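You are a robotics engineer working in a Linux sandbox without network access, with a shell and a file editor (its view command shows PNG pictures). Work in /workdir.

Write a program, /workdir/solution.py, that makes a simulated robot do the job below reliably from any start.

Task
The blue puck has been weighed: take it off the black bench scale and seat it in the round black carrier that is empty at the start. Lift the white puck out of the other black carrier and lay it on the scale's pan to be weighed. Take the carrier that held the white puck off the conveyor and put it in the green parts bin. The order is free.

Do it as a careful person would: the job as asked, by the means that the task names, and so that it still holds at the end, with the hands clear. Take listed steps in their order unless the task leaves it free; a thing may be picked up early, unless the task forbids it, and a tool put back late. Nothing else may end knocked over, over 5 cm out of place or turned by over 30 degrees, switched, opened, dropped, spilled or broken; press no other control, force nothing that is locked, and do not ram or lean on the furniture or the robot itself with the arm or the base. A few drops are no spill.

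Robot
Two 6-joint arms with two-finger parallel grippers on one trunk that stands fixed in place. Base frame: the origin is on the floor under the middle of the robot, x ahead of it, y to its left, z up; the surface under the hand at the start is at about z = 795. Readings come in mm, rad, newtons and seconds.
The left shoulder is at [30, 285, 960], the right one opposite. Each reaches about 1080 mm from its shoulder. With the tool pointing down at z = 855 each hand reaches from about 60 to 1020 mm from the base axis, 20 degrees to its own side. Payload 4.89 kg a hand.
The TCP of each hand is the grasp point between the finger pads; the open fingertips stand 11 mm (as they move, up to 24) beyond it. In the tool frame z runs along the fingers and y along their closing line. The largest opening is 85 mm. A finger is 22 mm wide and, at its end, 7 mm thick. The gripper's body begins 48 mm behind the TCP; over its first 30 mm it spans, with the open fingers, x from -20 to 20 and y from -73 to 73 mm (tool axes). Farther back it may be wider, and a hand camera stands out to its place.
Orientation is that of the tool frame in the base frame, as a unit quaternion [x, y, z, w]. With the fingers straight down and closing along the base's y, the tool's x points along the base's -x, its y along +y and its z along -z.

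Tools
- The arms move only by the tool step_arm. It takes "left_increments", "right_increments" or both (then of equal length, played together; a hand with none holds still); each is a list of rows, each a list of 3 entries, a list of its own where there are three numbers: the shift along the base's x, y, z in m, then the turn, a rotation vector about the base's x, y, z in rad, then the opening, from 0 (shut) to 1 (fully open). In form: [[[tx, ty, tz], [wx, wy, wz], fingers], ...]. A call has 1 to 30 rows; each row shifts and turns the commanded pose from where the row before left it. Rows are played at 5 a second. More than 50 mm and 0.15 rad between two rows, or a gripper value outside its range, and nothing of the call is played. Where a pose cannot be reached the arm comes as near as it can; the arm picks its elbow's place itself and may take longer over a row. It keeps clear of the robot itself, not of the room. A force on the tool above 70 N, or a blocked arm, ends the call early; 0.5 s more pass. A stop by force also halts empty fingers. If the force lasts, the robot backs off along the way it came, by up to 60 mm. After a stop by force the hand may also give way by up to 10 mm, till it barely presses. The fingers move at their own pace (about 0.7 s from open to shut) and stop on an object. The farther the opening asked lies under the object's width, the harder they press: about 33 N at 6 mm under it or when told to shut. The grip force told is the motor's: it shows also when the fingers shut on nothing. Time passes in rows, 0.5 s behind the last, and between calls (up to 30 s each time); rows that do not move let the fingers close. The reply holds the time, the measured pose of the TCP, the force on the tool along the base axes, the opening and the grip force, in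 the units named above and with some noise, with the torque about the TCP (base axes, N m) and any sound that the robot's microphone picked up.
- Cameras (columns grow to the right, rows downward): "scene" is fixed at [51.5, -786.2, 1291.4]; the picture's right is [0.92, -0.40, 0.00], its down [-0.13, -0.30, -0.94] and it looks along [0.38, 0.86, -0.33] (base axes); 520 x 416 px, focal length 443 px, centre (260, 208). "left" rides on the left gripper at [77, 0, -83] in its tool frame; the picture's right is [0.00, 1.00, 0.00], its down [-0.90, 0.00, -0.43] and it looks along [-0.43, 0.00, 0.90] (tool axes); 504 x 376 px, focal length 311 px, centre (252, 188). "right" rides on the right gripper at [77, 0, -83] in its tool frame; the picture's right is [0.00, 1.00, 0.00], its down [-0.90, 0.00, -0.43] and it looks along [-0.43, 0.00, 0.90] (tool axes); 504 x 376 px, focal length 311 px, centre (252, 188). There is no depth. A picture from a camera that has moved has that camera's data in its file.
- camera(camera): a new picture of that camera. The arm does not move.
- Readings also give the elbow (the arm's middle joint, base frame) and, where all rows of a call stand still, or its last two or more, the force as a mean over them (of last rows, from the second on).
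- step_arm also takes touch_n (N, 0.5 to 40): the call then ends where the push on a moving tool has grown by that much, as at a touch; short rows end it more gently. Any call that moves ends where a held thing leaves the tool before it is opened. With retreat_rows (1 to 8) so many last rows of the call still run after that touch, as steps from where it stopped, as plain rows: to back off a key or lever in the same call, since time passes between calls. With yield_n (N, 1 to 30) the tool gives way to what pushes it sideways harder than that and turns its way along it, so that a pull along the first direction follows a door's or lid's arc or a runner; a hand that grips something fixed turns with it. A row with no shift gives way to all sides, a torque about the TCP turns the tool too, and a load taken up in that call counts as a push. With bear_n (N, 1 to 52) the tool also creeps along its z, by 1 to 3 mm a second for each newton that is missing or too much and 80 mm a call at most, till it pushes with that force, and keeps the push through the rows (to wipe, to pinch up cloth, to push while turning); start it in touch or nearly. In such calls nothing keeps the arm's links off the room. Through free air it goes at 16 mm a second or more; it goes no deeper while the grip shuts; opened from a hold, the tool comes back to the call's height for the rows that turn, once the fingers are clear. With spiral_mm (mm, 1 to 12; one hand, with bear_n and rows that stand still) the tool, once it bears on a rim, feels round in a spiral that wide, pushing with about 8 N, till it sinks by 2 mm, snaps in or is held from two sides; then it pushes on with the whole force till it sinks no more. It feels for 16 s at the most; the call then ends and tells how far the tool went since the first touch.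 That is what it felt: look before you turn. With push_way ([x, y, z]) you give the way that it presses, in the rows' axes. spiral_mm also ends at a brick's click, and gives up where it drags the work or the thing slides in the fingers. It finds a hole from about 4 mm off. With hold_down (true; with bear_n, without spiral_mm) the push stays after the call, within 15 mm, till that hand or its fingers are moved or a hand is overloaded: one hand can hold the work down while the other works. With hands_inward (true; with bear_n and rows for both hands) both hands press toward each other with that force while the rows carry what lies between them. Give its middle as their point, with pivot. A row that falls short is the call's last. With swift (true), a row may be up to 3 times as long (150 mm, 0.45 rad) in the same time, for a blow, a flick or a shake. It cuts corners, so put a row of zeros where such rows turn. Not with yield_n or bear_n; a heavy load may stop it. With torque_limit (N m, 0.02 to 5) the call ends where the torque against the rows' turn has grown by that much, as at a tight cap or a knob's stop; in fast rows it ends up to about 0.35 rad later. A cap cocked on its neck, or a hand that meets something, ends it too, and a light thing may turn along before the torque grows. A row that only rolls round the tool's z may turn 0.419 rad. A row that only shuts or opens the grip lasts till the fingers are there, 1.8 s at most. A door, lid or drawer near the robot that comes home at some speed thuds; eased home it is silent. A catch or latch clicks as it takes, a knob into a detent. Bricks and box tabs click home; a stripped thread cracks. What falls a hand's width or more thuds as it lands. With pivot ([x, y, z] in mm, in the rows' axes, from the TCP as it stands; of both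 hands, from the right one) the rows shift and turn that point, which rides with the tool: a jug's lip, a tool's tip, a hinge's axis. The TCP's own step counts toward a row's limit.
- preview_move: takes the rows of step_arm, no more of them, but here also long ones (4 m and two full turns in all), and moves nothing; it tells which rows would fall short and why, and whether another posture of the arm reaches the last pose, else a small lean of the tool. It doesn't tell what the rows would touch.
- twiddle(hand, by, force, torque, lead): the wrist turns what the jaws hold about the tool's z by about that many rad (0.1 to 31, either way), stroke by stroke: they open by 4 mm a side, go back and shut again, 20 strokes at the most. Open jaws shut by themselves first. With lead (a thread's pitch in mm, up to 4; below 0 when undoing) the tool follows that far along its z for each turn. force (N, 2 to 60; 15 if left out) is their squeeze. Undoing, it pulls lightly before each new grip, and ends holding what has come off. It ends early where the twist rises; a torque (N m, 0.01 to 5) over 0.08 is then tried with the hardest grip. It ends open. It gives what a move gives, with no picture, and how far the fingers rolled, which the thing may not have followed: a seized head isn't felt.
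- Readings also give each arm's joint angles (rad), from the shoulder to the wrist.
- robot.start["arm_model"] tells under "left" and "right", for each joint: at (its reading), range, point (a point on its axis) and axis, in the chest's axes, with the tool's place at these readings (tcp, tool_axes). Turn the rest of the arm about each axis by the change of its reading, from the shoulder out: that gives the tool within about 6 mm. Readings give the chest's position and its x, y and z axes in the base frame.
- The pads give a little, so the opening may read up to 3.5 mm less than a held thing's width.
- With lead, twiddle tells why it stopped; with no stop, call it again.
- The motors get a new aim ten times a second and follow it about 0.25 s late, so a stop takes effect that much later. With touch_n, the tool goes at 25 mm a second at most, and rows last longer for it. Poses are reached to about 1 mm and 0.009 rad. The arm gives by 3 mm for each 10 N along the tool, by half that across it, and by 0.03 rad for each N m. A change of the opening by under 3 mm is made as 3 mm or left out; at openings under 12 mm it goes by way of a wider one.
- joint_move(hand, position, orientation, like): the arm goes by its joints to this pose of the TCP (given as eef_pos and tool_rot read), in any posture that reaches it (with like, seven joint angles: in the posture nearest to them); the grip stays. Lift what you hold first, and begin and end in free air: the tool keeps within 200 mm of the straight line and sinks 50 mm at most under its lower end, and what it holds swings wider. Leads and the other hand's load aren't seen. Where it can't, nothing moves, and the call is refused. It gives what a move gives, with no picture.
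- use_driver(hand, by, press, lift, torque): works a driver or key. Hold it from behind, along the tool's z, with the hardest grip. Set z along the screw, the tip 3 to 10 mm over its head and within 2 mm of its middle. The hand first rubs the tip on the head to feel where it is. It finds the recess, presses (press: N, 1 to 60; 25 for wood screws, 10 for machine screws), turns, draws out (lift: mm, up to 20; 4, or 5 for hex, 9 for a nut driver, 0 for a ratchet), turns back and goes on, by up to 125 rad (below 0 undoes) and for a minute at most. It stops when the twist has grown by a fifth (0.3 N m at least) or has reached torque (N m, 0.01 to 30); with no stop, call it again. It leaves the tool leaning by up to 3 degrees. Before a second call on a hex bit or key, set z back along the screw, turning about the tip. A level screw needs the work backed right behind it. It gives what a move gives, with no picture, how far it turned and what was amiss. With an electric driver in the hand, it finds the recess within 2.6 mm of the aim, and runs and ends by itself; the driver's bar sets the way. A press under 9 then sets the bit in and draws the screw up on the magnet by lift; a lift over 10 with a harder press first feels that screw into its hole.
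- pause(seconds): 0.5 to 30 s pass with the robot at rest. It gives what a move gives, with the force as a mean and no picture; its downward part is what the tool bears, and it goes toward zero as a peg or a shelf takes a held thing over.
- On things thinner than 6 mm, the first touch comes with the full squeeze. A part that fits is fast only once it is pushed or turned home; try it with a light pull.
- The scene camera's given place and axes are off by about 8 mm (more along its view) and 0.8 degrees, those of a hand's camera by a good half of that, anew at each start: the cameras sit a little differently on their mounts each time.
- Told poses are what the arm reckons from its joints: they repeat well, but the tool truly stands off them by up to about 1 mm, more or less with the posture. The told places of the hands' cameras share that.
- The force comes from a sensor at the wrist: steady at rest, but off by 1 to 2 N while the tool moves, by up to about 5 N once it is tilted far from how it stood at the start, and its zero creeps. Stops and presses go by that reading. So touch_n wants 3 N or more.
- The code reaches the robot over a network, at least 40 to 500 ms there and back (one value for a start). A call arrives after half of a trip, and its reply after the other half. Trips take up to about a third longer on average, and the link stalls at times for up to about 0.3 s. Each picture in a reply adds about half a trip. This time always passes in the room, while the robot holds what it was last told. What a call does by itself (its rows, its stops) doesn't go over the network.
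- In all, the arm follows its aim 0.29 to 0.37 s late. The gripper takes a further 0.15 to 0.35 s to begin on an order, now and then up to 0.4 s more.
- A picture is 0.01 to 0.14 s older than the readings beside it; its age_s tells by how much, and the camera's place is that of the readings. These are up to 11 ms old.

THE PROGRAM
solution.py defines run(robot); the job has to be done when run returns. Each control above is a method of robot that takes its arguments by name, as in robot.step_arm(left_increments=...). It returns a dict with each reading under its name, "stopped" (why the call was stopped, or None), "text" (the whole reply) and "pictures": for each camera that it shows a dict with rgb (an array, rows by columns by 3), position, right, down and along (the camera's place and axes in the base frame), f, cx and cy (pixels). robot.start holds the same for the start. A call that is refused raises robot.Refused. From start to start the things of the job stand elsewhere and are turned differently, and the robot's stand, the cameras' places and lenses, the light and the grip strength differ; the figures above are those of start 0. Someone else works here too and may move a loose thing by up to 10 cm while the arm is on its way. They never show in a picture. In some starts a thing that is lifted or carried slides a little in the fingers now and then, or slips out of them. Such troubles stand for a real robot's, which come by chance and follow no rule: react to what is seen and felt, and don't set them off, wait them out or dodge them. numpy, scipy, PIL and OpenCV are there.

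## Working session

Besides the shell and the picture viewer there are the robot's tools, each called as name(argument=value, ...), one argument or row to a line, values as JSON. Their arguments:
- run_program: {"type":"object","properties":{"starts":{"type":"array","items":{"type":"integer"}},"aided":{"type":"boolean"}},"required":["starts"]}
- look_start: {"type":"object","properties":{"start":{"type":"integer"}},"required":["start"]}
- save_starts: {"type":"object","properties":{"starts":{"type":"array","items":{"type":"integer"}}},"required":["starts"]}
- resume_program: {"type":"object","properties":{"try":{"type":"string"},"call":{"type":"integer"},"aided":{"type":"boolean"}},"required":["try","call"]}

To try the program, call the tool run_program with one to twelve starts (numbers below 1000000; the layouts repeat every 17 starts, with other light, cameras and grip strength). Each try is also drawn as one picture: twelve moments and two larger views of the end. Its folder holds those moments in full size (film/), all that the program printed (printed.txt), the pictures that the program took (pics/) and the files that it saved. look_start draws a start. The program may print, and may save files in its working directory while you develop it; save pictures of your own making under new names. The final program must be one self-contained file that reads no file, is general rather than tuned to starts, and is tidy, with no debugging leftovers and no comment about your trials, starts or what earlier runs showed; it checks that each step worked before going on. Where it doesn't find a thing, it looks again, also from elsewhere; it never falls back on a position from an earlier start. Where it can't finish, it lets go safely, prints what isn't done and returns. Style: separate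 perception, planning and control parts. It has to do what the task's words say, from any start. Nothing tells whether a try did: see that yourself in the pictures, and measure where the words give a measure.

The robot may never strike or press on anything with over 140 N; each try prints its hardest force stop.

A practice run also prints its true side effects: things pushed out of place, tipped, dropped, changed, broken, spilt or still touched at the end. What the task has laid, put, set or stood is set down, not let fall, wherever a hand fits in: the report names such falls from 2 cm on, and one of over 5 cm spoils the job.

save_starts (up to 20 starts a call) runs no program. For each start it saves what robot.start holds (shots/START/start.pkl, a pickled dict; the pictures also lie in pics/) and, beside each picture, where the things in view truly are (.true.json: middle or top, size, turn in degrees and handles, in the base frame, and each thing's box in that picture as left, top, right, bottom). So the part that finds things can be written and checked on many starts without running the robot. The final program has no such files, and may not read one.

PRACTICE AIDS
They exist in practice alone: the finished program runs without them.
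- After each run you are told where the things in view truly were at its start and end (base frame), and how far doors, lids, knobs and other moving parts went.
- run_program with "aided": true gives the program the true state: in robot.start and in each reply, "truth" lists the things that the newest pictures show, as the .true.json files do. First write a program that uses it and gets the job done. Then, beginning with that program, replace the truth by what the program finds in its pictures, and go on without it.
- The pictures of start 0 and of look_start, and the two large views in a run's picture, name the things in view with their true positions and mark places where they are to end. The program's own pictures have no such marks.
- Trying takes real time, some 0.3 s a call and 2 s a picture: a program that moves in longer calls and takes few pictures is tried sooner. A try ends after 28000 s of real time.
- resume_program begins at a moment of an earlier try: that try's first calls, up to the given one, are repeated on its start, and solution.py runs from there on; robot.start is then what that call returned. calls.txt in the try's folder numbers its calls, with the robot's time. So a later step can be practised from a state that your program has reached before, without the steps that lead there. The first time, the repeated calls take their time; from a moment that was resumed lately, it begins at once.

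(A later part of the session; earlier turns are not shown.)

```bash
cd /workdir; cat runs/034_start5/printed.txt | head -50; echo ----; cat runs/034_start5/log.txt | cut -c1-200 | head -220
```

```text
----
2 t1.3 right 2  [376.7, -220.6, 1175.5] yaw 0 tip 0 F [-0.4, 0.0, -0.2] o 85.0 
3 PIC 0 right [376.7, -220.7, 1176.0]  | puck[588, -85, 822] carrier[688, -290, 803] puck[896, 164, 963] K[896, 164, 952] bin[485, 375, 857] S[570, -85, 804]
   spot blue puck [588.1, -90.0, 821.9] tilt 0 sup 1.00 0.2s
   spot carrier on the table [688.2, -296.1, 801.5] tilt 0 sup 1.00 0.7s
   spot scale [570.0, -89.8, 795.0] yaw -0.2 0.5s
5 t6.8 right 14  [570.2, -388.3, 1208.3] yaw 90 tip 29 F [-0.1, 0.2, 1.4] o 85.0 
7 t8.9 left 6  [354.5, 269.2, 1175.0] yaw 0 tip 0 F [0.0, -0.2, 0.4] o 85.0 
8 PIC 1 left [354.2, 269.2, 1175.0]  | puck[588, -85, 822] carrier[688, -290, 803] puck[896, 164, 963] K[896, 164, 952] bin[485, 375, 857] K[688, -290, 801]
   spot bin [490.8, 377.7, 795.0] yaw 96.5 0.1s
10 t11.2 left 4  [463.8, 376.0, 1191.2] yaw 0 tip 0 F [-0.1, 0.0, -0.3] o 85.0 
11 PIC 2 left [463.9, 376.0, 1191.2]  | puck[588, -85, 822] carrier[688, -290, 803] puck[896, 164, 963] K[896, 164, 952] bin[485, 375, 857] K[688, -290, 801]
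   spot bin [488.3, 376.6, 795.0] yaw 96.0 0.2s
12 preview left left hand would fall short: row 3, 4, 5 (row 3: joint 3 at its end (1 is at the shoulder); short by 50.0 mm and 0.0 rad; no clear posture reaches the 
14 t14.8 left 9  [755.0, 157.6, 1224.0] yaw 0 tip 12 F [0.4, 0.4, 0.1] o 85.0 
15 PIC 3 left [754.7, 157.5, 1224.3]  | puck[588, -85, 822] carrier[688, -290, 803] puck[896, 164, 963] K[896, 164, 952] K[688, -290, 801]
   spot white puck [897.4, 164.6, 961.0] tilt 0 sup 1.00 2.0s
16 preview left left hand would fall short: row 1, 2, 3, 4 (row 1: joint 3 at its end (1 is at the shoulder); short by 6.0 mm and 0.017 rad; no clear posture reaches 
17 preview left left hand would fall short: row 3 (row 3: joint 3 at its end (1 is at the shoulder); short by 21.0 mm and 0.0 rad; no clear posture reaches the last p
19 t18.8 left 3  [818.5, 162.9, 1156.2] yaw 0 tip 25 F [1.0, -0.1, 0.4] o 85.0 
20 PIC 4 left [819.0, 163.4, 1156.3]  | puck[588, -85, 822] carrier[688, -290, 803] puck[896, 164, 963] K[896, 164, 952] K[688, -290, 801]
   spot white puck [897.9, 164.2, 961.5] tilt 0 sup 1.00 0.0s
22 t22.7 left 14  [566.6, 213.5, 1219.5] yaw -90 tip 29 F [-0.2, 0.4, -1.5] o 85.0 
24 t26.5 right 14  [703.0, -294.3, 959.8] yaw 0 tip 0 F [0.3, -0.1, -0.2] o 85.0 
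25 PIC 5 right [702.8, -294.4, 959.8]  | puck[588, -85, 822] carrier[688, -290, 803] puck[896, 164, 963] K[896, 164, 952] K[688, -290, 801] S[570, -85, 804]
   spot carrier on the table [687.7, -291.8, 801.5] tilt 0 sup 1.00 0.0s
27 t29.3 right 6  [623.9, -89.2, 906.5] yaw 0 tip 0 F [0.2, 0.0, 0.1] o 85.0 
28 PIC 6 right [624.1, -89.0, 906.8]  | puck[588, -85, 822] carrier[688, -290, 803] puck[896, 164, 963] K[896, 164, 952] S[570, -85, 804] K[688, -290, 801] bin[485, 375, 857]
   spot blue puck [588.1, -85.6, 822.5] tilt 0 sup 1.00 0.0s
30 t31.3 right 2  [588.0, -85.5, 868.1] yaw 0 tip 0 F [0.6, 0.1, -0.3] o 85.0 
31 PIC 7 right [587.8, -85.6, 868.4]  | puck[588, -85, 822] carrier[688, -290, 803] puck[896, 164, 963] K[896, 164, 952] S[570, -85, 804] K[688, -290, 801] bin[485, 375, 857]
   spot blue puck [588.3, -85.8, 822.1] tilt 0 sup 0.99 0.0s
32 t32.5 right 1  [588.0, -85.7, 867.3] yaw 0 tip 0 F [0.1, 0.0, -0.1] o 85.0 
33 t35.6 right 12 {'touch_n': 4.0} [588.0, -85.8, 833.6] yaw 0 tip 0 F [0.5, -0.1, 0.2] o 85.0 
34 t38.1 right 1  [588.0, -85.8, 833.8] yaw 0 tip 0 F [0.2, 0.1, 0.2] o 76.0 
35 t39.3 right 2  [588.2, -85.7, 853.9] yaw 0 tip 0 F [0.3, 0.2, -1.4] o 76.0 
37 t44.3 right 11  [687.7, -292.5, 858.1] yaw 0 tip 0 F [0.3, 0.4, -1.5] o 76.0 
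38 PIC 8 right [687.7, -292.7, 858.1] held [-0.5, -0.1, 12.3] tilt 0 sup 0.93 | puck[688, -292, 847] carrier[688, -290, 803] puck[896, 164, 963] K[896, 164, 952] K[688, -290, 801] S[570, -85, 804]
   spot carrier on the table [688.1, -291.0, 801.5] tilt 0 sup 1.00 0.1s
39 t46.4 right 5 {'touch_n': 4.0} [687.3, -290.3, 833.6] yaw 0 tip 0 F [0.3, 0.2, -1.3] o 76.0 
40 t47.3 right 1  [688.1, -290.9, 833.3] yaw 0 tip 0 F [0.3, 0.5, -1.0] o 76.0 
41 t49.2 right 5 {'touch_n': 4.0} [687.6, -290.6, 823.9] yaw 0 tip 0 F [0.5, -0.2, 0.8] o 76.0 stopped in row 5 (right hand): the force on the tool changed by as much as was a
42 t50.6 right 1  [687.6, -290.5, 823.9] yaw 0 tip 0 F [0.4, -0.2, 0.2] o 84.6 
43 t52.2 right 4  [687.4, -290.8, 858.1] yaw 0 tip 0 F [0.2, 0.1, -0.4] o 84.6 
45 t53.7 right 3  [703.3, -289.3, 959.9] yaw 0 tip 0 F [0.2, 0.0, -0.3] o 84.6 
46 PIC 9 right [703.2, -289.2, 959.9]  | puck[688, -290, 812] carrier[688, -290, 803] puck[896, 164, 963] K[896, 164, 952] K[688, -290, 801] S[570, -85, 804]
   spot carrier on the table [687.8, -291.6, 801.5] tilt 0 sup 1.00 0.0s
48 t55.3 right 2  [724.5, -289.1, 895.6] yaw 0 tip 0 F [0.3, 0.0, 0.2] o 84.6 
49 PIC 10 right [724.4, -289.2, 895.5]  | puck[688, -290, 812] carrier[688, -290, 803] puck[896, 164, 963] K[896, 164, 952] K[688, -290, 801] S[570, -85, 804]
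   spot blue puck [687.4, -291.1, 812.7] tilt 0 sup 1.00 0.0s
51 t59.4 right 14  [570.6, -389.0, 1209.9] yaw 90 tip 29 F [0.0, -0.1, 1.1] o 84.6 
52 preview left left hand would fall short: row 3, 4, 5 (row 3: joint 3 at its end (1 is at the shoulder); short by 68.0 mm and 0.332 rad; no clear posture reaches th
53 preview left left hand would fall short: row 5 (row 5: joint 3 at its end (1 is at the shoulder); short by 23.0 mm and 0.0 rad; no clear posture reaches the last p
55 t63.3 left 14  [819.9, 163.3, 1156.4] yaw 0 tip 25 F [0.2, -0.3, 0.0] o 85.0 
56 PIC 11 left [820.8, 162.9, 1155.9]  | puck[688, -290, 812] carrier[688, -290, 803] puck[896, 164, 963] K[896, 164, 952] K[688, -290, 801]
   spot white puck [897.6, 163.9, 961.3] tilt 0 sup 1.00 0.0s
57 preview left left hand would fall short: row 4 (row 4: joint 3 at its end (1 is at the shoulder); short by 7.0 mm and 0.0 rad; no clear posture reaches the last po
58 preview left left hand would fall short: row 4 (row 4: joint 3 at its end (1 is at the shoulder); short by 7.0 mm and 0.0 rad; no clear posture reaches the last po
59 preview left left hand would fall short: row 4 (row 4: joint 3 at its end (1 is at the shoulder); short by 6.0 mm and 0.0 rad; no clear posture reaches the last po
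61 t66.0 left 4  [887.7, 163.3, 1008.2] yaw 0 tip 12 F [-0.4, -0.3, 0.0] o 85.0 
62 PIC 12 left [888.2, 163.6, 1007.4]  | puck[688, -290, 812] carrier[688, -290, 803] puck[896, 164, 963] K[896, 164, 952] K[688, -290, 801]
   spot white puck [897.2, 163.5, 961.6] tilt 0 sup 0.94 0.0s
63 t67.2 left 1  [887.9, 163.8, 1009.2] yaw 0 tip 12 F [-0.1, -0.3, -0.2] o 85.0 
64 t70.4 left 12 {'touch_n': 4.0} [895.1, 164.0, 973.8] yaw 0 tip 12 F [-0.2, -0.3, 0.2] o 85.0 
65 t72.4 left 1  [895.3, 163.7, 975.0] yaw 0 tip 12 F [0.5, 0.0, 2.8] o 76.0 
66 t73.6 left 2  [895.4, 163.8, 993.8] yaw 0 tip 12 F [0.0, -0.3, -0.5] o 76.0 
68 t80.6 left 15  [715.5, 164.7, 838.1] yaw 0 tip 12 F [-0.3, -0.5, -1.1] o 76.0 
69 t82.5 left 6 {'touch_n': 4.0} [715.8, 164.5, 816.7] yaw 0 tip 12 F [0.0, -0.3, 0.8] o 76.0 stopped in row 6 (left hand): the force on the tool changed by as much as was as
70 t83.9 left 1  [715.2, 164.7, 816.7] yaw 0 tip 12 F [-0.1, -0.3, 0.4] o 84.6 
71 t85.5 left 4  [715.1, 164.8, 850.3] yaw 0 tip 12 F [-0.1, -0.1, 0.0] o 84.6 
73 t87.2 left 4  [724.8, 162.8, 1014.4] yaw 0 tip 0 F [-0.4, -0.2, -0.7] o 84.6 
74 PIC 13 left [724.6, 162.4, 1014.3]  | puck[688, -290, 812] carrier[688, -290, 803] puck[716, 165, 804] K[896, 164, 952] S[570, -85, 804] bin[485, 375, 857] K[688, -290, 801]
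   spot white puck [716.2, 165.0, 802.7] tilt 0 sup 1.00 0.0s
76 t93.0 left 22  [702.6, 139.7, 841.3] yaw -120 tip 45 F [1.6, 0.0, 1.6] o 84.6 
77 PIC 14 left [702.4, 139.9, 841.5]  | puck[688, -290, 812] carrier[688, -290, 803] puck[716, 165, 804] K[896, 164, 952] S[570, -85, 804] bin[485, 375, 857] K[688, -290, 801]
   spot white puck [715.6, 165.0, 802.9] tilt 0 sup 0.88 0.1s
78 t94.2 left 1  [701.0, 139.2, 841.0] yaw -120 tip 45 F [1.7, -0.3, 2.1] o 84.6 
79 t97.4 left 12 {'touch_n': 4.0} [713.3, 160.8, 817.3] yaw -120 tip 45 F [1.9, 0.0, 2.1] o 84.6 
80 t99.7 left 1  [712.9, 160.9, 817.4] yaw -120 tip 45 F [2.0, 0.1, 2.1] o 75.7 
81 t100.9 left 2  [712.7, 161.2, 837.0] yaw -120 tip 45 F [1.3, 0.1, 0.3] o 75.7 
83 t109.5 left 30  [703.1, 161.3, 865.5] yaw 13 tip 43 F [1.8, -0.2, -1.0] o 75.7 
84 t110.7 left 2  [704.6, 160.8, 871.7] yaw 16 tip 45 F [2.0, -0.3, 0.1] o 75.7 
85 t112.7 left 9 {'touch_n': 4.0} [708.9, 160.0, 855.0] yaw 16 tip 46 F [2.4, 0.0, -1.6] o 75.7 stopped in row 8 (left hand): the arm was blocked (forearm on something outside)
PRINT Setback: the white puck did not come to rest where it should.
87 t121.3 left 24  [597.5, 162.5, 842.6] yaw 0 tip 45 F [-0.1, 1.6, -1.8] o 75.7 
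88 t123.5 left 7 {'touch_n': 4.0} [596.7, 163.9, 817.9] yaw 0 tip 45 F [-0.7, 1.6, 0.4] o 75.7 stopped in row 7 (left hand): the force on the tool changed by as much as was as
89 t125.1 left 1  [596.7, 163.9, 817.8] yaw 0 tip 45 F [-1.0, 1.2, -0.5] o 84.6 
90 t126.7 left 4  [597.0, 163.9, 851.5] yaw 0 tip 45 F [-0.7, 1.8, -1.0] o 84.6 
92 t129.1 left 7  [598.9, 163.1, 1014.3] yaw 0 tip 0 F [-0.4, 0.4, 0.5] o 84.6 
93 PIC 15 left [598.7, 162.6, 1014.2]  | puck[688, -290, 812] carrier[688, -290, 803] puck[592, 164, 804] K[896, 164, 952] bin[486, 306, 857] S[570, -85, 804] K[688, -290, 801]
   spot white puck [592.2, 164.0, 803.2] tilt 0 sup 1.00 0.0s
95 t132.4 left 11  [613.5, 144.2, 841.8] yaw -45 tip 45 F [0.4, 0.7, 1.3] o 84.6 
96 PIC 16 left [612.8, 144.5, 841.9]  | puck[688, -290, 812] carrier[688, -290, 803] puck[592, 164, 804] K[896, 164, 952] bin[486, 306, 857] S[570, -85, 804] K[688, -290, 801]
   spot white puck [591.2, 164.0, 803.0] tilt 0 sup 1.00 0.0s
97 t133.6 left 1  [612.3, 142.5, 840.5] yaw -45 tip 45 F [0.3, 1.3, 1.2] o 84.6 
98 t136.8 left 12 {'touch_n': 4.0} [593.8, 161.0, 817.8] yaw -45 tip 45 F [-0.1, 1.2, 1.3] o 84.6 
99 t138.9 left 1  [594.4, 160.9, 818.1] yaw -45 tip 45 F [0.4, 1.0, 1.3] o 75.7 
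100 t140.1 left 2  [594.3, 160.9, 838.3] yaw -45 tip 45 F [0.1, 1.1, 0.0] o 75.7 
102 t149.1 left 30  [489.4, 100.5, 866.9] yaw 72 tip 42 F [1.4, 0.5, 0.6] o 75.7 
103 t150.1 left 1  [488.4, 101.4, 868.0] yaw 75 tip 45 F [0.9, 0.5, 0.4] o 75.7 
104 t152.4 left 8 {'touch_n': 4.0} [488.7, 99.6, 836.9] yaw 75 tip 45 F [2.1, -0.5, 3.2] o 75.7 stopped in row 8 (left hand): the force on the tool changed by as much as was as
105 t153.8 left 1  [488.7, 99.7, 836.9] yaw 75 tip 45 F [2.0, 0.3, 2.2] o 84.6 
106 t155.3 left 4  [488.8, 99.9, 871.0] yaw 75 tip 45 F [1.3, 0.2, 1.5] o 84.6 
STOOD [492.5, 114.2, 832.4] tilt 90 sup 1.00
108 t158.9 left 13  [703.7, 102.7, 1015.2] yaw 0 tip 0 F [-0.8, 0.4, -0.1] o 84.6 
109 PIC 17 left [703.5, 102.5, 1015.1]  | puck[688, -290, 812] carrier[688, -290, 803] puck[496, 112, 833]90 K[896, 164, 952] S[570, -85, 804] bin[486, 306, 857] K[688, -290, 801]
   spot white puck None 3.8s
111 t164.8 left 5  [657.2, 102.6, 1198.8] yaw 0 tip 0 F [-0.7, 0.4, 0.3] o 84.6 
112 PIC 18 left [656.8, 102.2, 1199.1]  | puck[688, -290, 812] carrier[688, -290, 803] puck[496, 112, 833]90 K[896, 164, 952] K[688, -290, 801] S[570, -85, 804] bin[486, 306, 857]
   spot white puck None 3.8s
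114 t170.4 left 3  [579.5, 47.4, 1180.2] yaw 0 tip 0 F [-0.6, -0.3, -0.1] o 84.6 
115 PIC 19 left [579.1, 47.1, 1180.0]  | puck[688, -290, 812] carrier[688, -290, 803] puck[496, 112, 833]90 K[896, 164, 952] S[570, -85, 804] bin[486, 306, 857] K[688, -290, 801]
   spot white puck [494.8, 112.8, 827.1] tilt 89 sup 1.00 3.7s
117 t176.2 left 5  [505.0, 121.4, 1028.8] yaw 0 tip 0 F [-0.5, -0.1, -0.3] o 84.6 
118 PIC 20 left [504.7, 120.8, 1028.8]  | puck[688, -290, 812] carrier[688, -290, 803] puck[496, 112, 833]90 K[896, 164, 952] bin[486, 306, 857] S[570, -85, 804] K[688, -290, 801]
   spot white puck [496.5, 111.6, 826.8] tilt 88 sup 0.93 0.1s
120 t180.3 left 14  [487.3, 75.2, 857.1] yaw 75 tip 44 F [1.8, 0.1, 2.2] o 84.6 
121 PIC 21 left [487.5, 75.6, 857.8]  | puck[688, -290, 812] carrier[688, -290, 803] puck[496, 112, 833]90 K[896, 164, 952] S[570, -85, 804] bin[486, 306, 857] K[688, -290, 801]
   spot white puck None 2.0s
123 t186.2 left 14  [504.7, 117.9, 1026.7] yaw 0 tip 0 F [-0.6, -0.2, -0.1] o 84.6 
124 PIC 22 left [504.7, 117.9, 1026.7]  | puck[688, -290, 812] carrier[688, -290, 803] puck[496, 112, 833]90 K[896, 164, 952] bin[486, 306, 857] S[570, -85, 804] K[688, -290, 801]
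   spot white puck [496.8, 112.2, 829.2] tilt 89 sup 0.94 0.1s
126 t190.2 left 14  [488.8, 75.4, 859.0] yaw 75 tip 44 F [1.7, 0.1, 1.9] o 84.6 
127 PIC 23 left [488.7, 75.9, 859.2]  | puck[688, -290, 812] carrier[688, -290, 803] puck[496, 112, 833]90 K[896, 164, 952] S[570, -85, 804] bin[486, 306, 857] K[688, -290, 801]
   spot white puck None 1.8s
128 t193.1 left 1  [487.2, 75.3, 859.1] yaw 76 tip 44 F [1.4, 0.0, 1.9] o 84.6 
129 t196.3 left 12 {'touch_n': 4.0} [493.1, 97.6, 835.1] yaw 76 tip 44 F [1.5, -0.3, 2.4] o 84.6 
130 t198.3 left 1  [493.3, 98.3, 835.3] yaw 76 tip 44 F [1.1, -0.4, 2.0] o 75.7 
131 t199.5 left 2  [493.3, 97.4, 854.7] yaw 76 tip 44 F [1.2, 0.3, 0.4] o 75.7 
133 t206.4 left 21  [589.3, -83.7, 856.8] yaw 76 tip 45 F [-0.7, 0.5, -3.9] o 75.7 
134 PIC 24 right [568.5, -387.8, 1210.4]  | puck[688, -290, 812] carrier[688, -290, 803] puck[589, -85, 841]1 K[896, 164, 952] S[570, -85, 804] K[688, -290, 801] bin[486, 306, 857]
   spot scale [573.3, -82.5, 795.0] yaw -0.8 1.0s
135 PIC 25 left [589.1, -84.4, 856.9] held [-10.7, 0.1, 13.2] tilt 45 sup 1.00 | puck[688, -290, 812] carrier[688, -290, 803] puck[589, -85, 841]1 K[896, 164, 952] S[570, -85, 804] K[688, -290, 801] b
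136 t209.8 left 6 {'touch_n': 4.0} [588.3, -86.9, 838.5] yaw 76 tip 45 F [0.0, 0.7, -4.0] o 75.7 stopped in row 6 (left hand): the force on the tool changed by as much as was as
137 t211.2 left 1  [588.6, -86.7, 838.6] yaw 76 tip 45 F [-0.1, 0.7, -2.6] o 85.0 
138 t212.8 left 4  [589.1, -85.9, 872.6] yaw 76 tip 45 F [-0.4, 0.5, -2.3] o 85.0 
140 t216.3 left 13  [595.9, -90.3, 1032.2] yaw 0 tip 0 F [-0.9, 0.1, 0.2] o 85.0 
141 PIC 26 left [595.7, -90.6, 1032.3]  | puck[688, -290, 812] carrier[688, -290, 803] puck[588, -88, 822] K[896, 164, 952] S[570, -85, 804] K[688, -290, 801] bin[486, 306, 857]
   spot white puck [587.6, -88.8, 823.0] tilt 0 sup 1.00 0.0s
143 t217.9 left 2  [557.4, -83.9, 1101.4] yaw 0 tip 0 F [-0.8, -0.4, 0.3] o 85.0 
144 PIC 27 left [557.1, -84.2, 1101.7]  | puck[688, -290, 812] carrier[688, -290, 803] puck[588, -88, 822] K[896, 164, 952] S[570, -85, 804] K[688, -290, 801]
   spot scale [569.9, -85.1, 795.0] yaw 0.2 0.4s
RESULT True
```

View /workdir/runs/034_start5/film.png

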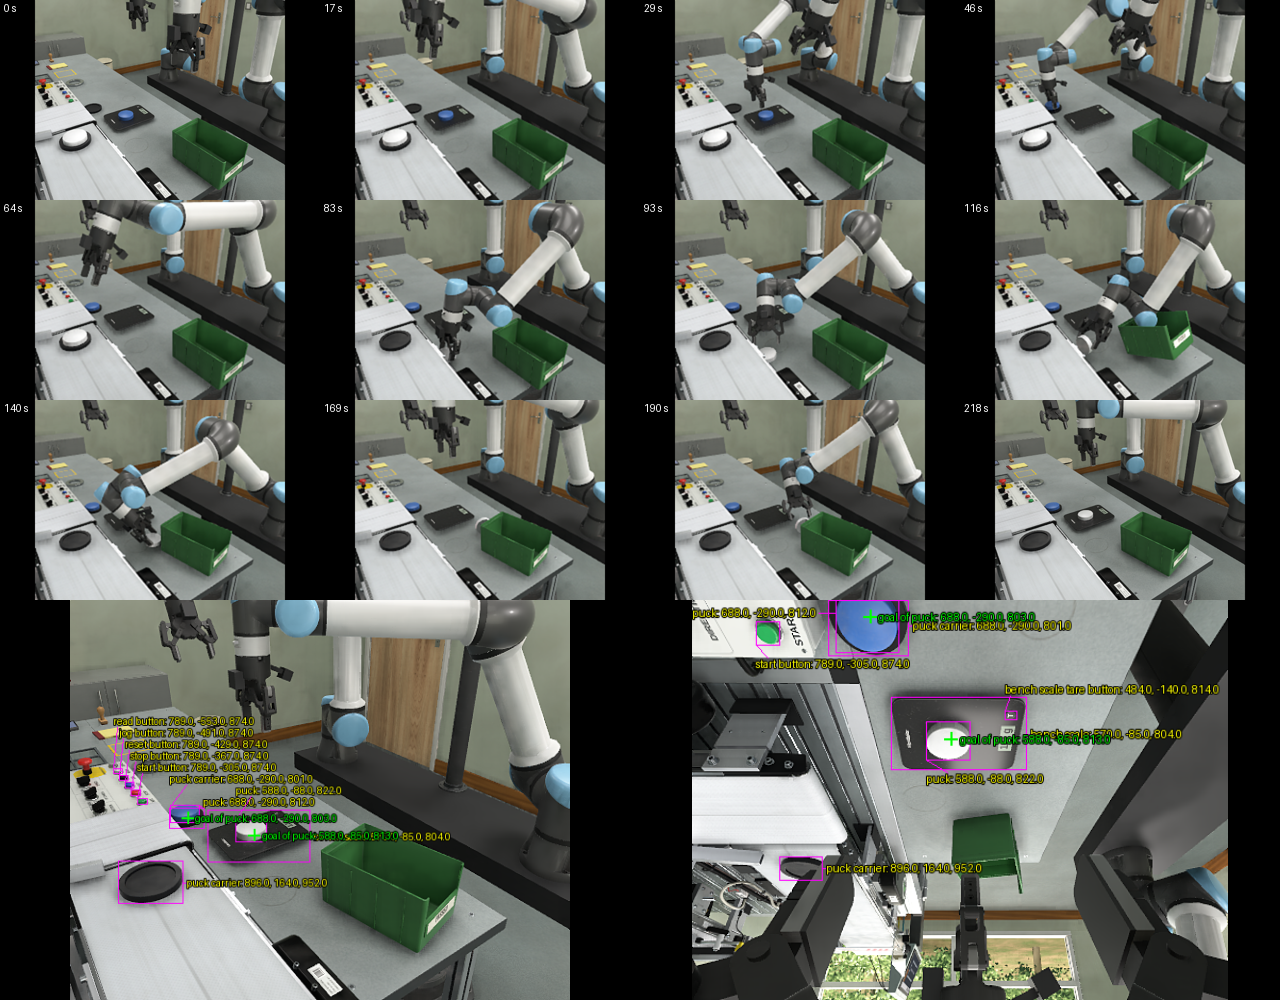

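```bash
cd /workdir; cat src/0_head.py src/2_room.py
```

```text
"""Seat the blue puck, lay the white puck on the scale, and bin the carrier that held it.

Lengths are in mm and angles in rad, in the robot's base frame unless a name says otherwise.
The parts are: dimensions and geometry, perception, planning, control, and the job itself.
"""
from dataclasses import dataclass, replace
from functools import cached_property, lru_cache
from itertools import combinations, islice, product
from typing import Callable

import cv2
import numpy as np
from scipy.optimize import minimize
from scipy.spatial.transform import Rotation

# ======================================================================================
# Dimensions and geometry
# ======================================================================================

TABLE_Z, BELT_Z = 795.0, 945.0
UP = np.array([0.0, 0.0, 1.0])

RECESS_DEPTH = 5.0                           # of the hollow in a carrier that takes a puck
SCALE_LENGTH, SCALE_WIDTH, SCALE_HEIGHT = 220.0, 170.0, 18.0
PAN_OFFSET, PAN_HALF_WIDTH = 18.0, 70.0      # the pan's middle lies away from the display
DISPLAY_OFFSET, DISPLAY_SIZE = 86.0, (24.5, 60.5)
BIN_LENGTH, BIN_WIDTH, BIN_HEIGHT = 235.0, 150.0, 125.0
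BIN_WALL, BIN_FLOOR, BIN_FRONT_HEIGHT = 7.0, 4.0, 65.0

# The station, as x, y and z ranges from the spot on the table under the carrier's stopping place.
CONVEYOR_PARTS = [((-110, 500), (-900, 900), (97, 150)),     # belts and frame
                  ((-118, 500), (-320, -90), (97, 150)),     # the cross belt's end
                  ((-114, 500), (68, 900), (0, 150)),        # left leg
                  ((-112, 500), (-900, -265), (0, 150)),     # right leg
                  ((-152, 0), (175, 450), (0, 130)),         # motor cover
                  ((-142, 200), (-900, -415), (0, 105)),     # control panel
                  ((50, 500), (-115, -62), (150, 198)),      # guide rail
                  ((115, 500), (-115, 900), (150, 230))]     # fittings behind the belt
TABLE_AREA = ((-530, -160), (-500, 210))     # where a disc lies well within the table's edges
BELT_FRONT, FRAME_FRONT = -80.0, -122.0      # x up to which the belt surely bears, and may overhang

FULL_OPENING = 85.0
PAD_HALF_WIDTH, PAD_THICKNESS = 11.0, 7.0


@dataclass(frozen=True)
class Kind:
    """A sort of round thing, and the picture channel in which it stands out."""
    name: str
    radius: float
    height: float
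    channel: str


BLUE_PUCK = Kind("blue puck", 38.0, 19.0, "blueness")
WHITE_PUCK = Kind("white puck", 38.0, 19.0, "brightness")
CARRIER = Kind("carrier", 50.0, 13.0, "darkness")


@dataclass(frozen=True)
class Pose:
    """A frame: its origin, and its axes as the columns of a matrix."""
    origin: np.ndarray
    axes: np.ndarray

    @property
    def yaw(self):
        return bearing(self.axes[:, 0])

    def to_outer(self, points):
        return np.asarray(points) @ self.axes.T + self.origin

    def to_inner(self, points):
        return (np.asarray(points) - self.origin) @ self.axes

    def __matmul__(self, inner):
        return Pose(self.to_outer(inner.origin), self.axes @ inner.axes)

    def inverse(self):
        return Pose(-self.origin @ self.axes, self.axes.T)

    def shifted(self, shift):
        return Pose(self.origin + shift, self.axes)

    def advanced(self, length):
        return self.shifted(length * self.axes[:, 2])

    def at_height(self, z):
        return self.shifted(UP * (z - self.origin[2]))


@dataclass(frozen=True)
class Disc:
    """A puck or carrier.

    support is the share of its outline that a picture bore out.
    """
    kind: Kind
    centre: np.ndarray
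    normal: np.ndarray
    support: float = 0.0

    @property
    def tilt(self):
        return float(np.arccos(min(1.0, abs(self.normal[2]))))

    @property
    def stands(self):
        return self.tilt > np.pi / 4

    @property
    def lowest(self):
        return (self.centre[2] - self.kind.height / 2 * np.cos(self.tilt)
                - self.kind.radius * np.sin(self.tilt))

    @property
    def top(self):
        return self.centre + self.normal * self.kind.height / 2

    @property
    def corners(self):
        return np.vstack([self.circle(self.kind.radius, side * self.kind.height / 2) for side in (-1, 1)])

    def distance(self, points):
        axial = (points - self.centre) @ self.normal
        radial = np.linalg.norm(points - self.centre - axial[..., None] * self.normal, axis=-1)
        return outside(np.stack([radial - self.kind.radius, abs(axial) - self.kind.height / 2], -1))

    def is_near(self, other):
        return (np.linalg.norm(self.centre - other.centre) < 8
                and np.linalg.norm(self.normal - other.normal) < 0.1)

    def carried_by(self, pose):
        return replace(self, centre=pose.to_outer(self.centre), normal=pose.axes @ self.normal)

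    def circle(self, radius, lift, count=72):
        """Points of a circle about the disc's axis, lift above its middle."""
        angles = np.arange(count) * 2 * np.pi / count
        flat = np.column_stack([radius * np.cos(angles), radius * np.sin(angles),
                                np.full(count, lift)])
        return flat @ turn_between(UP, self.normal).T + self.centre


@dataclass(frozen=True)
class Block:
    """A box, given by its x, y and z ranges in a frame."""
    frame: Pose
    ranges: tuple

    @property
    def corners(self):
        return self.frame.to_outer(box_corners(*self.ranges))

    def distance(self, points):
        low, high = np.transpose(self.ranges)
        inner = self.frame.to_inner(points)
        return outside(np.maximum(low - inner, inner - high))


def outside(gaps):
    """The distance to a body from the gaps along its axes; below zero inside it."""
    return np.linalg.norm(np.maximum(gaps, 0), axis=-1) + np.minimum(gaps.max(axis=-1), 0)


def turn(vector):
    return Rotation.from_rotvec(vector).as_matrix()


def turn_vector(matrix):
    return Rotation.from_matrix(matrix).as_rotvec()


def turn_between(source, target):
    """The least turn that takes one unit vector to another."""
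    axis = np.cross(source, target)
    sine = np.linalg.norm(axis)
    return np.eye(3) if sine < 1e-9 else turn(axis / sine * np.arctan2(sine, source @ target))


def unit(vectors):
    return vectors / np.maximum(np.linalg.norm(vectors, axis=-1, keepdims=True), 1e-9)


def heading(angle):
    return np.array([np.cos(angle), np.sin(angle), 0.0])


def bearing(vector):
    return float(np.arctan2(vector[1], vector[0]))


def flat_distance(a, b):
    return float(np.linalg.norm((a - b)[:2]))


def on_table(x, y, yaw):
    return Pose(np.array([x, y, TABLE_Z]), turn(UP * yaw))


def box_corners(xs, ys, zs):
    return np.array([[x, y, z] for x in xs for y in ys for z in zs], float)


def box_edges(xs, ys, zs, spacing):
    """Points along a box's edges, at most spacing apart."""
    return np.vstack([np.linspace(a, b, int(np.linalg.norm(b - a) // spacing) + 2)
                      for a, b in combinations(box_corners(xs, ys, zs), 2) if np.sum(a != b) == 1])


def fingertip_reach(opening):
    """How far the fingertips stand beyond the TCP: they swing on 57.5 mm links."""
    return float(np.sqrt(57.5 ** 2 - (opening / 2 - 5.5) ** 2) - 33.0)


# ---- What is known of the room --------------------------------------------------------

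BLUE, WHITE, SEAT, SPARE = "blue puck", "white puck", "carrier on the table", "conveyor's carrier"
SCALE, BIN = "scale", "bin"
KINDS = {BLUE: BLUE_PUCK, WHITE: WHITE_PUCK, SEAT: CARRIER, SPARE: CARRIER}


class Room:
    """Where each thing was last seen: a Disc for pucks and carriers, a frame for scale and bin."""

    def __init__(self):
        self.things = {}
        self.fallen = set()      # names of discs that slipped and have not been set down since
        self.conveyor = None

    def place_of(self, name):
        thing = self.things[name]
        return thing.top if name in KINDS else thing.origin + UP * (60 if name == BIN else SCALE_HEIGHT)

    def spot(self, view, name):
        """Look for a thing in a picture and note it; returns whether it was found."""
        if name == SCALE:
            found = find_scale(view)
        elif name == BIN:
            found = find_bin(view, self.things.get(BIN))
        else:
            found = self.spot_disc(view, name)
        if found is not None:
            self.things[name] = found
            if name == WHITE and self.conveyor is None:
                self.note_conveyor()
        return found is not None

    def spot_disc(self, view, name):
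        """The disc, sought first where it was and then all over the picture; or None."""
        refit = fit_on_table if name == SEAT else fit_lying
        if name in self.things:
            disc = refit(view, self.things[name], slack=9)
            if is_convincing(view, disc, least_shown=0.3) and self.may_be(name, disc):
                return disc
        on_bench, on_belt = (TABLE_Z, TABLE_Z + 25), (BELT_Z, BELT_Z + 12)
        levels = [on_bench, on_belt] if name in (WHITE, SPARE) else [on_bench]
        discs = [disc for level in levels for disc in find_discs(view, KINDS[name], *level)
                 if self.may_be(name, disc)]
        if not discs and name in self.fallen and name != SPARE:
            discs = [disc for disc in find_standing(view, KINDS[name]) if self.may_be(name, disc)]
        return refit(view, max(discs, key=lambda disc: disc.support), slack=4) if discs else None

    def may_be(self, name, disc):
        """Whether the named thing could lie where this disc was seen."""
        if name == SPARE and SEAT in self.things:
            if flat_distance(disc.centre, self.things[SEAT].centre) < CARRIER.radius:
                return False
        if self.conveyor is None:
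            return name != WHITE or is_on_conveyor(disc)
        if any(Block(self.conveyor, ranges).distance(disc.top) < -5 for ranges in CONVEYOR_PARTS):
            return False
        depth = self.conveyor.to_inner(disc.centre)[0]
        return depth > -140 if is_on_conveyor(disc) else depth < -40

    def note_conveyor(self):
        """The white puck starts at the conveyor's stopping place, in its carrier."""
        x, y, _ = self.things[WHITE].centre
        self.conveyor = on_table(x, y, 0.0)
        self.things[SPARE] = Disc(CARRIER, np.array([x, y, BELT_Z + CARRIER.height / 2]), UP)

    def note_fall(self, name, disc):
        """Expect a disc that was dropped to lie on what was under it."""
        over_belt = self.conveyor is not None and self.conveyor.to_inner(disc.centre)[0] > -110
        z = (BELT_Z if over_belt else TABLE_Z) + disc.kind.height / 2
        self.things[name] = Disc(disc.kind, np.array([*disc.centre[:2], z]), UP)
        self.fallen.add(name)

    def obstacles(self, without=()):
        blocks = [Block(on_table(0, 0, 0), ((-2000, 2000), (-2000, 2000), (-100, 0)))]
        if self.conveyor is not None:
            blocks += [Block(self.conveyor, ranges) for ranges in CONVEYOR_PARTS]
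        return blocks + self.loose_things(without)

    def loose_things(self, without=()):
        things = [self.things[name] for name in KINDS if name in self.things and name not in without]
        if BIN in self.things:
            things += [Block(self.things[BIN], slab) for slab in bin_slabs()]
        if SCALE in self.things:
            x, y = SCALE_LENGTH / 2, SCALE_WIDTH / 2
            things.append(Block(self.things[SCALE], ((-x, x), (-y, y), (0, SCALE_HEIGHT))))
        return things

    def depth_under_conveyor(self, points):
        """How far the points reach in under the conveyor; below zero if they stay short of it."""
        if self.conveyor is None:
            return -np.inf
        depths = self.conveyor.to_inner(points)[:, 0] - FRAME_FRONT
        return np.max(depths, where=points[:, 2] < BELT_Z - 45, initial=-np.inf)

    def overhang(self, place):
        """How far a place at the belt's height lies out beyond the part of it that surely bears."""
        if self.conveyor is None or place[2] < BELT_Z:
            return 0.0
        return max(0.0, BELT_FRONT - self.conveyor.to_inner(place)[0])

    def table_places(self):
        return self.conveyor.to_outer(box_corners(*(np.arange(*span, 25) for span in TABLE_AREA), [0]))

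    def pan_middle(self):
        return self.things[SCALE].to_outer([PAN_OFFSET, 0, SCALE_HEIGHT])

    def lies_on_pan(self, puck):
        offset = (puck.centre - self.pan_middle()) @ self.things[SCALE].axes
        return (abs(offset[:2]).max() < PAN_HALF_WIDTH - puck.kind.radius - 8 and puck.tilt < 0.08
                and abs(offset[2] - puck.kind.height / 2) < 6)

    def lies_in_bin(self, disc):
        inner = self.things[BIN].to_inner(disc.centre)
        return bool(np.all(abs(inner[:2]) < [BIN_LENGTH / 2, BIN_WIDTH / 2]) and inner[2] < BIN_FRONT_HEIGHT)


def is_on_conveyor(disc):
    return disc.lowest > BELT_Z - 45


def is_seated(view, puck, carrier):
    """Whether the puck lies in the carrier's recess; caught on the rim it is off centre and juts up."""
    puck = fit_disc(view, puck, slack=3, tilt_slack=0.05, sunk=RECESS_DEPTH)
    view.hide_disc(puck)
    carrier = fit_on_table(view, carrier, slack=4)
    jut = puck.corners[:, 2].max() - (carrier.top[2] - RECESS_DEPTH + puck.kind.height)
    return carrier.support > 0.6 and flat_distance(puck.centre, carrier.centre) + jut < 4.5
```

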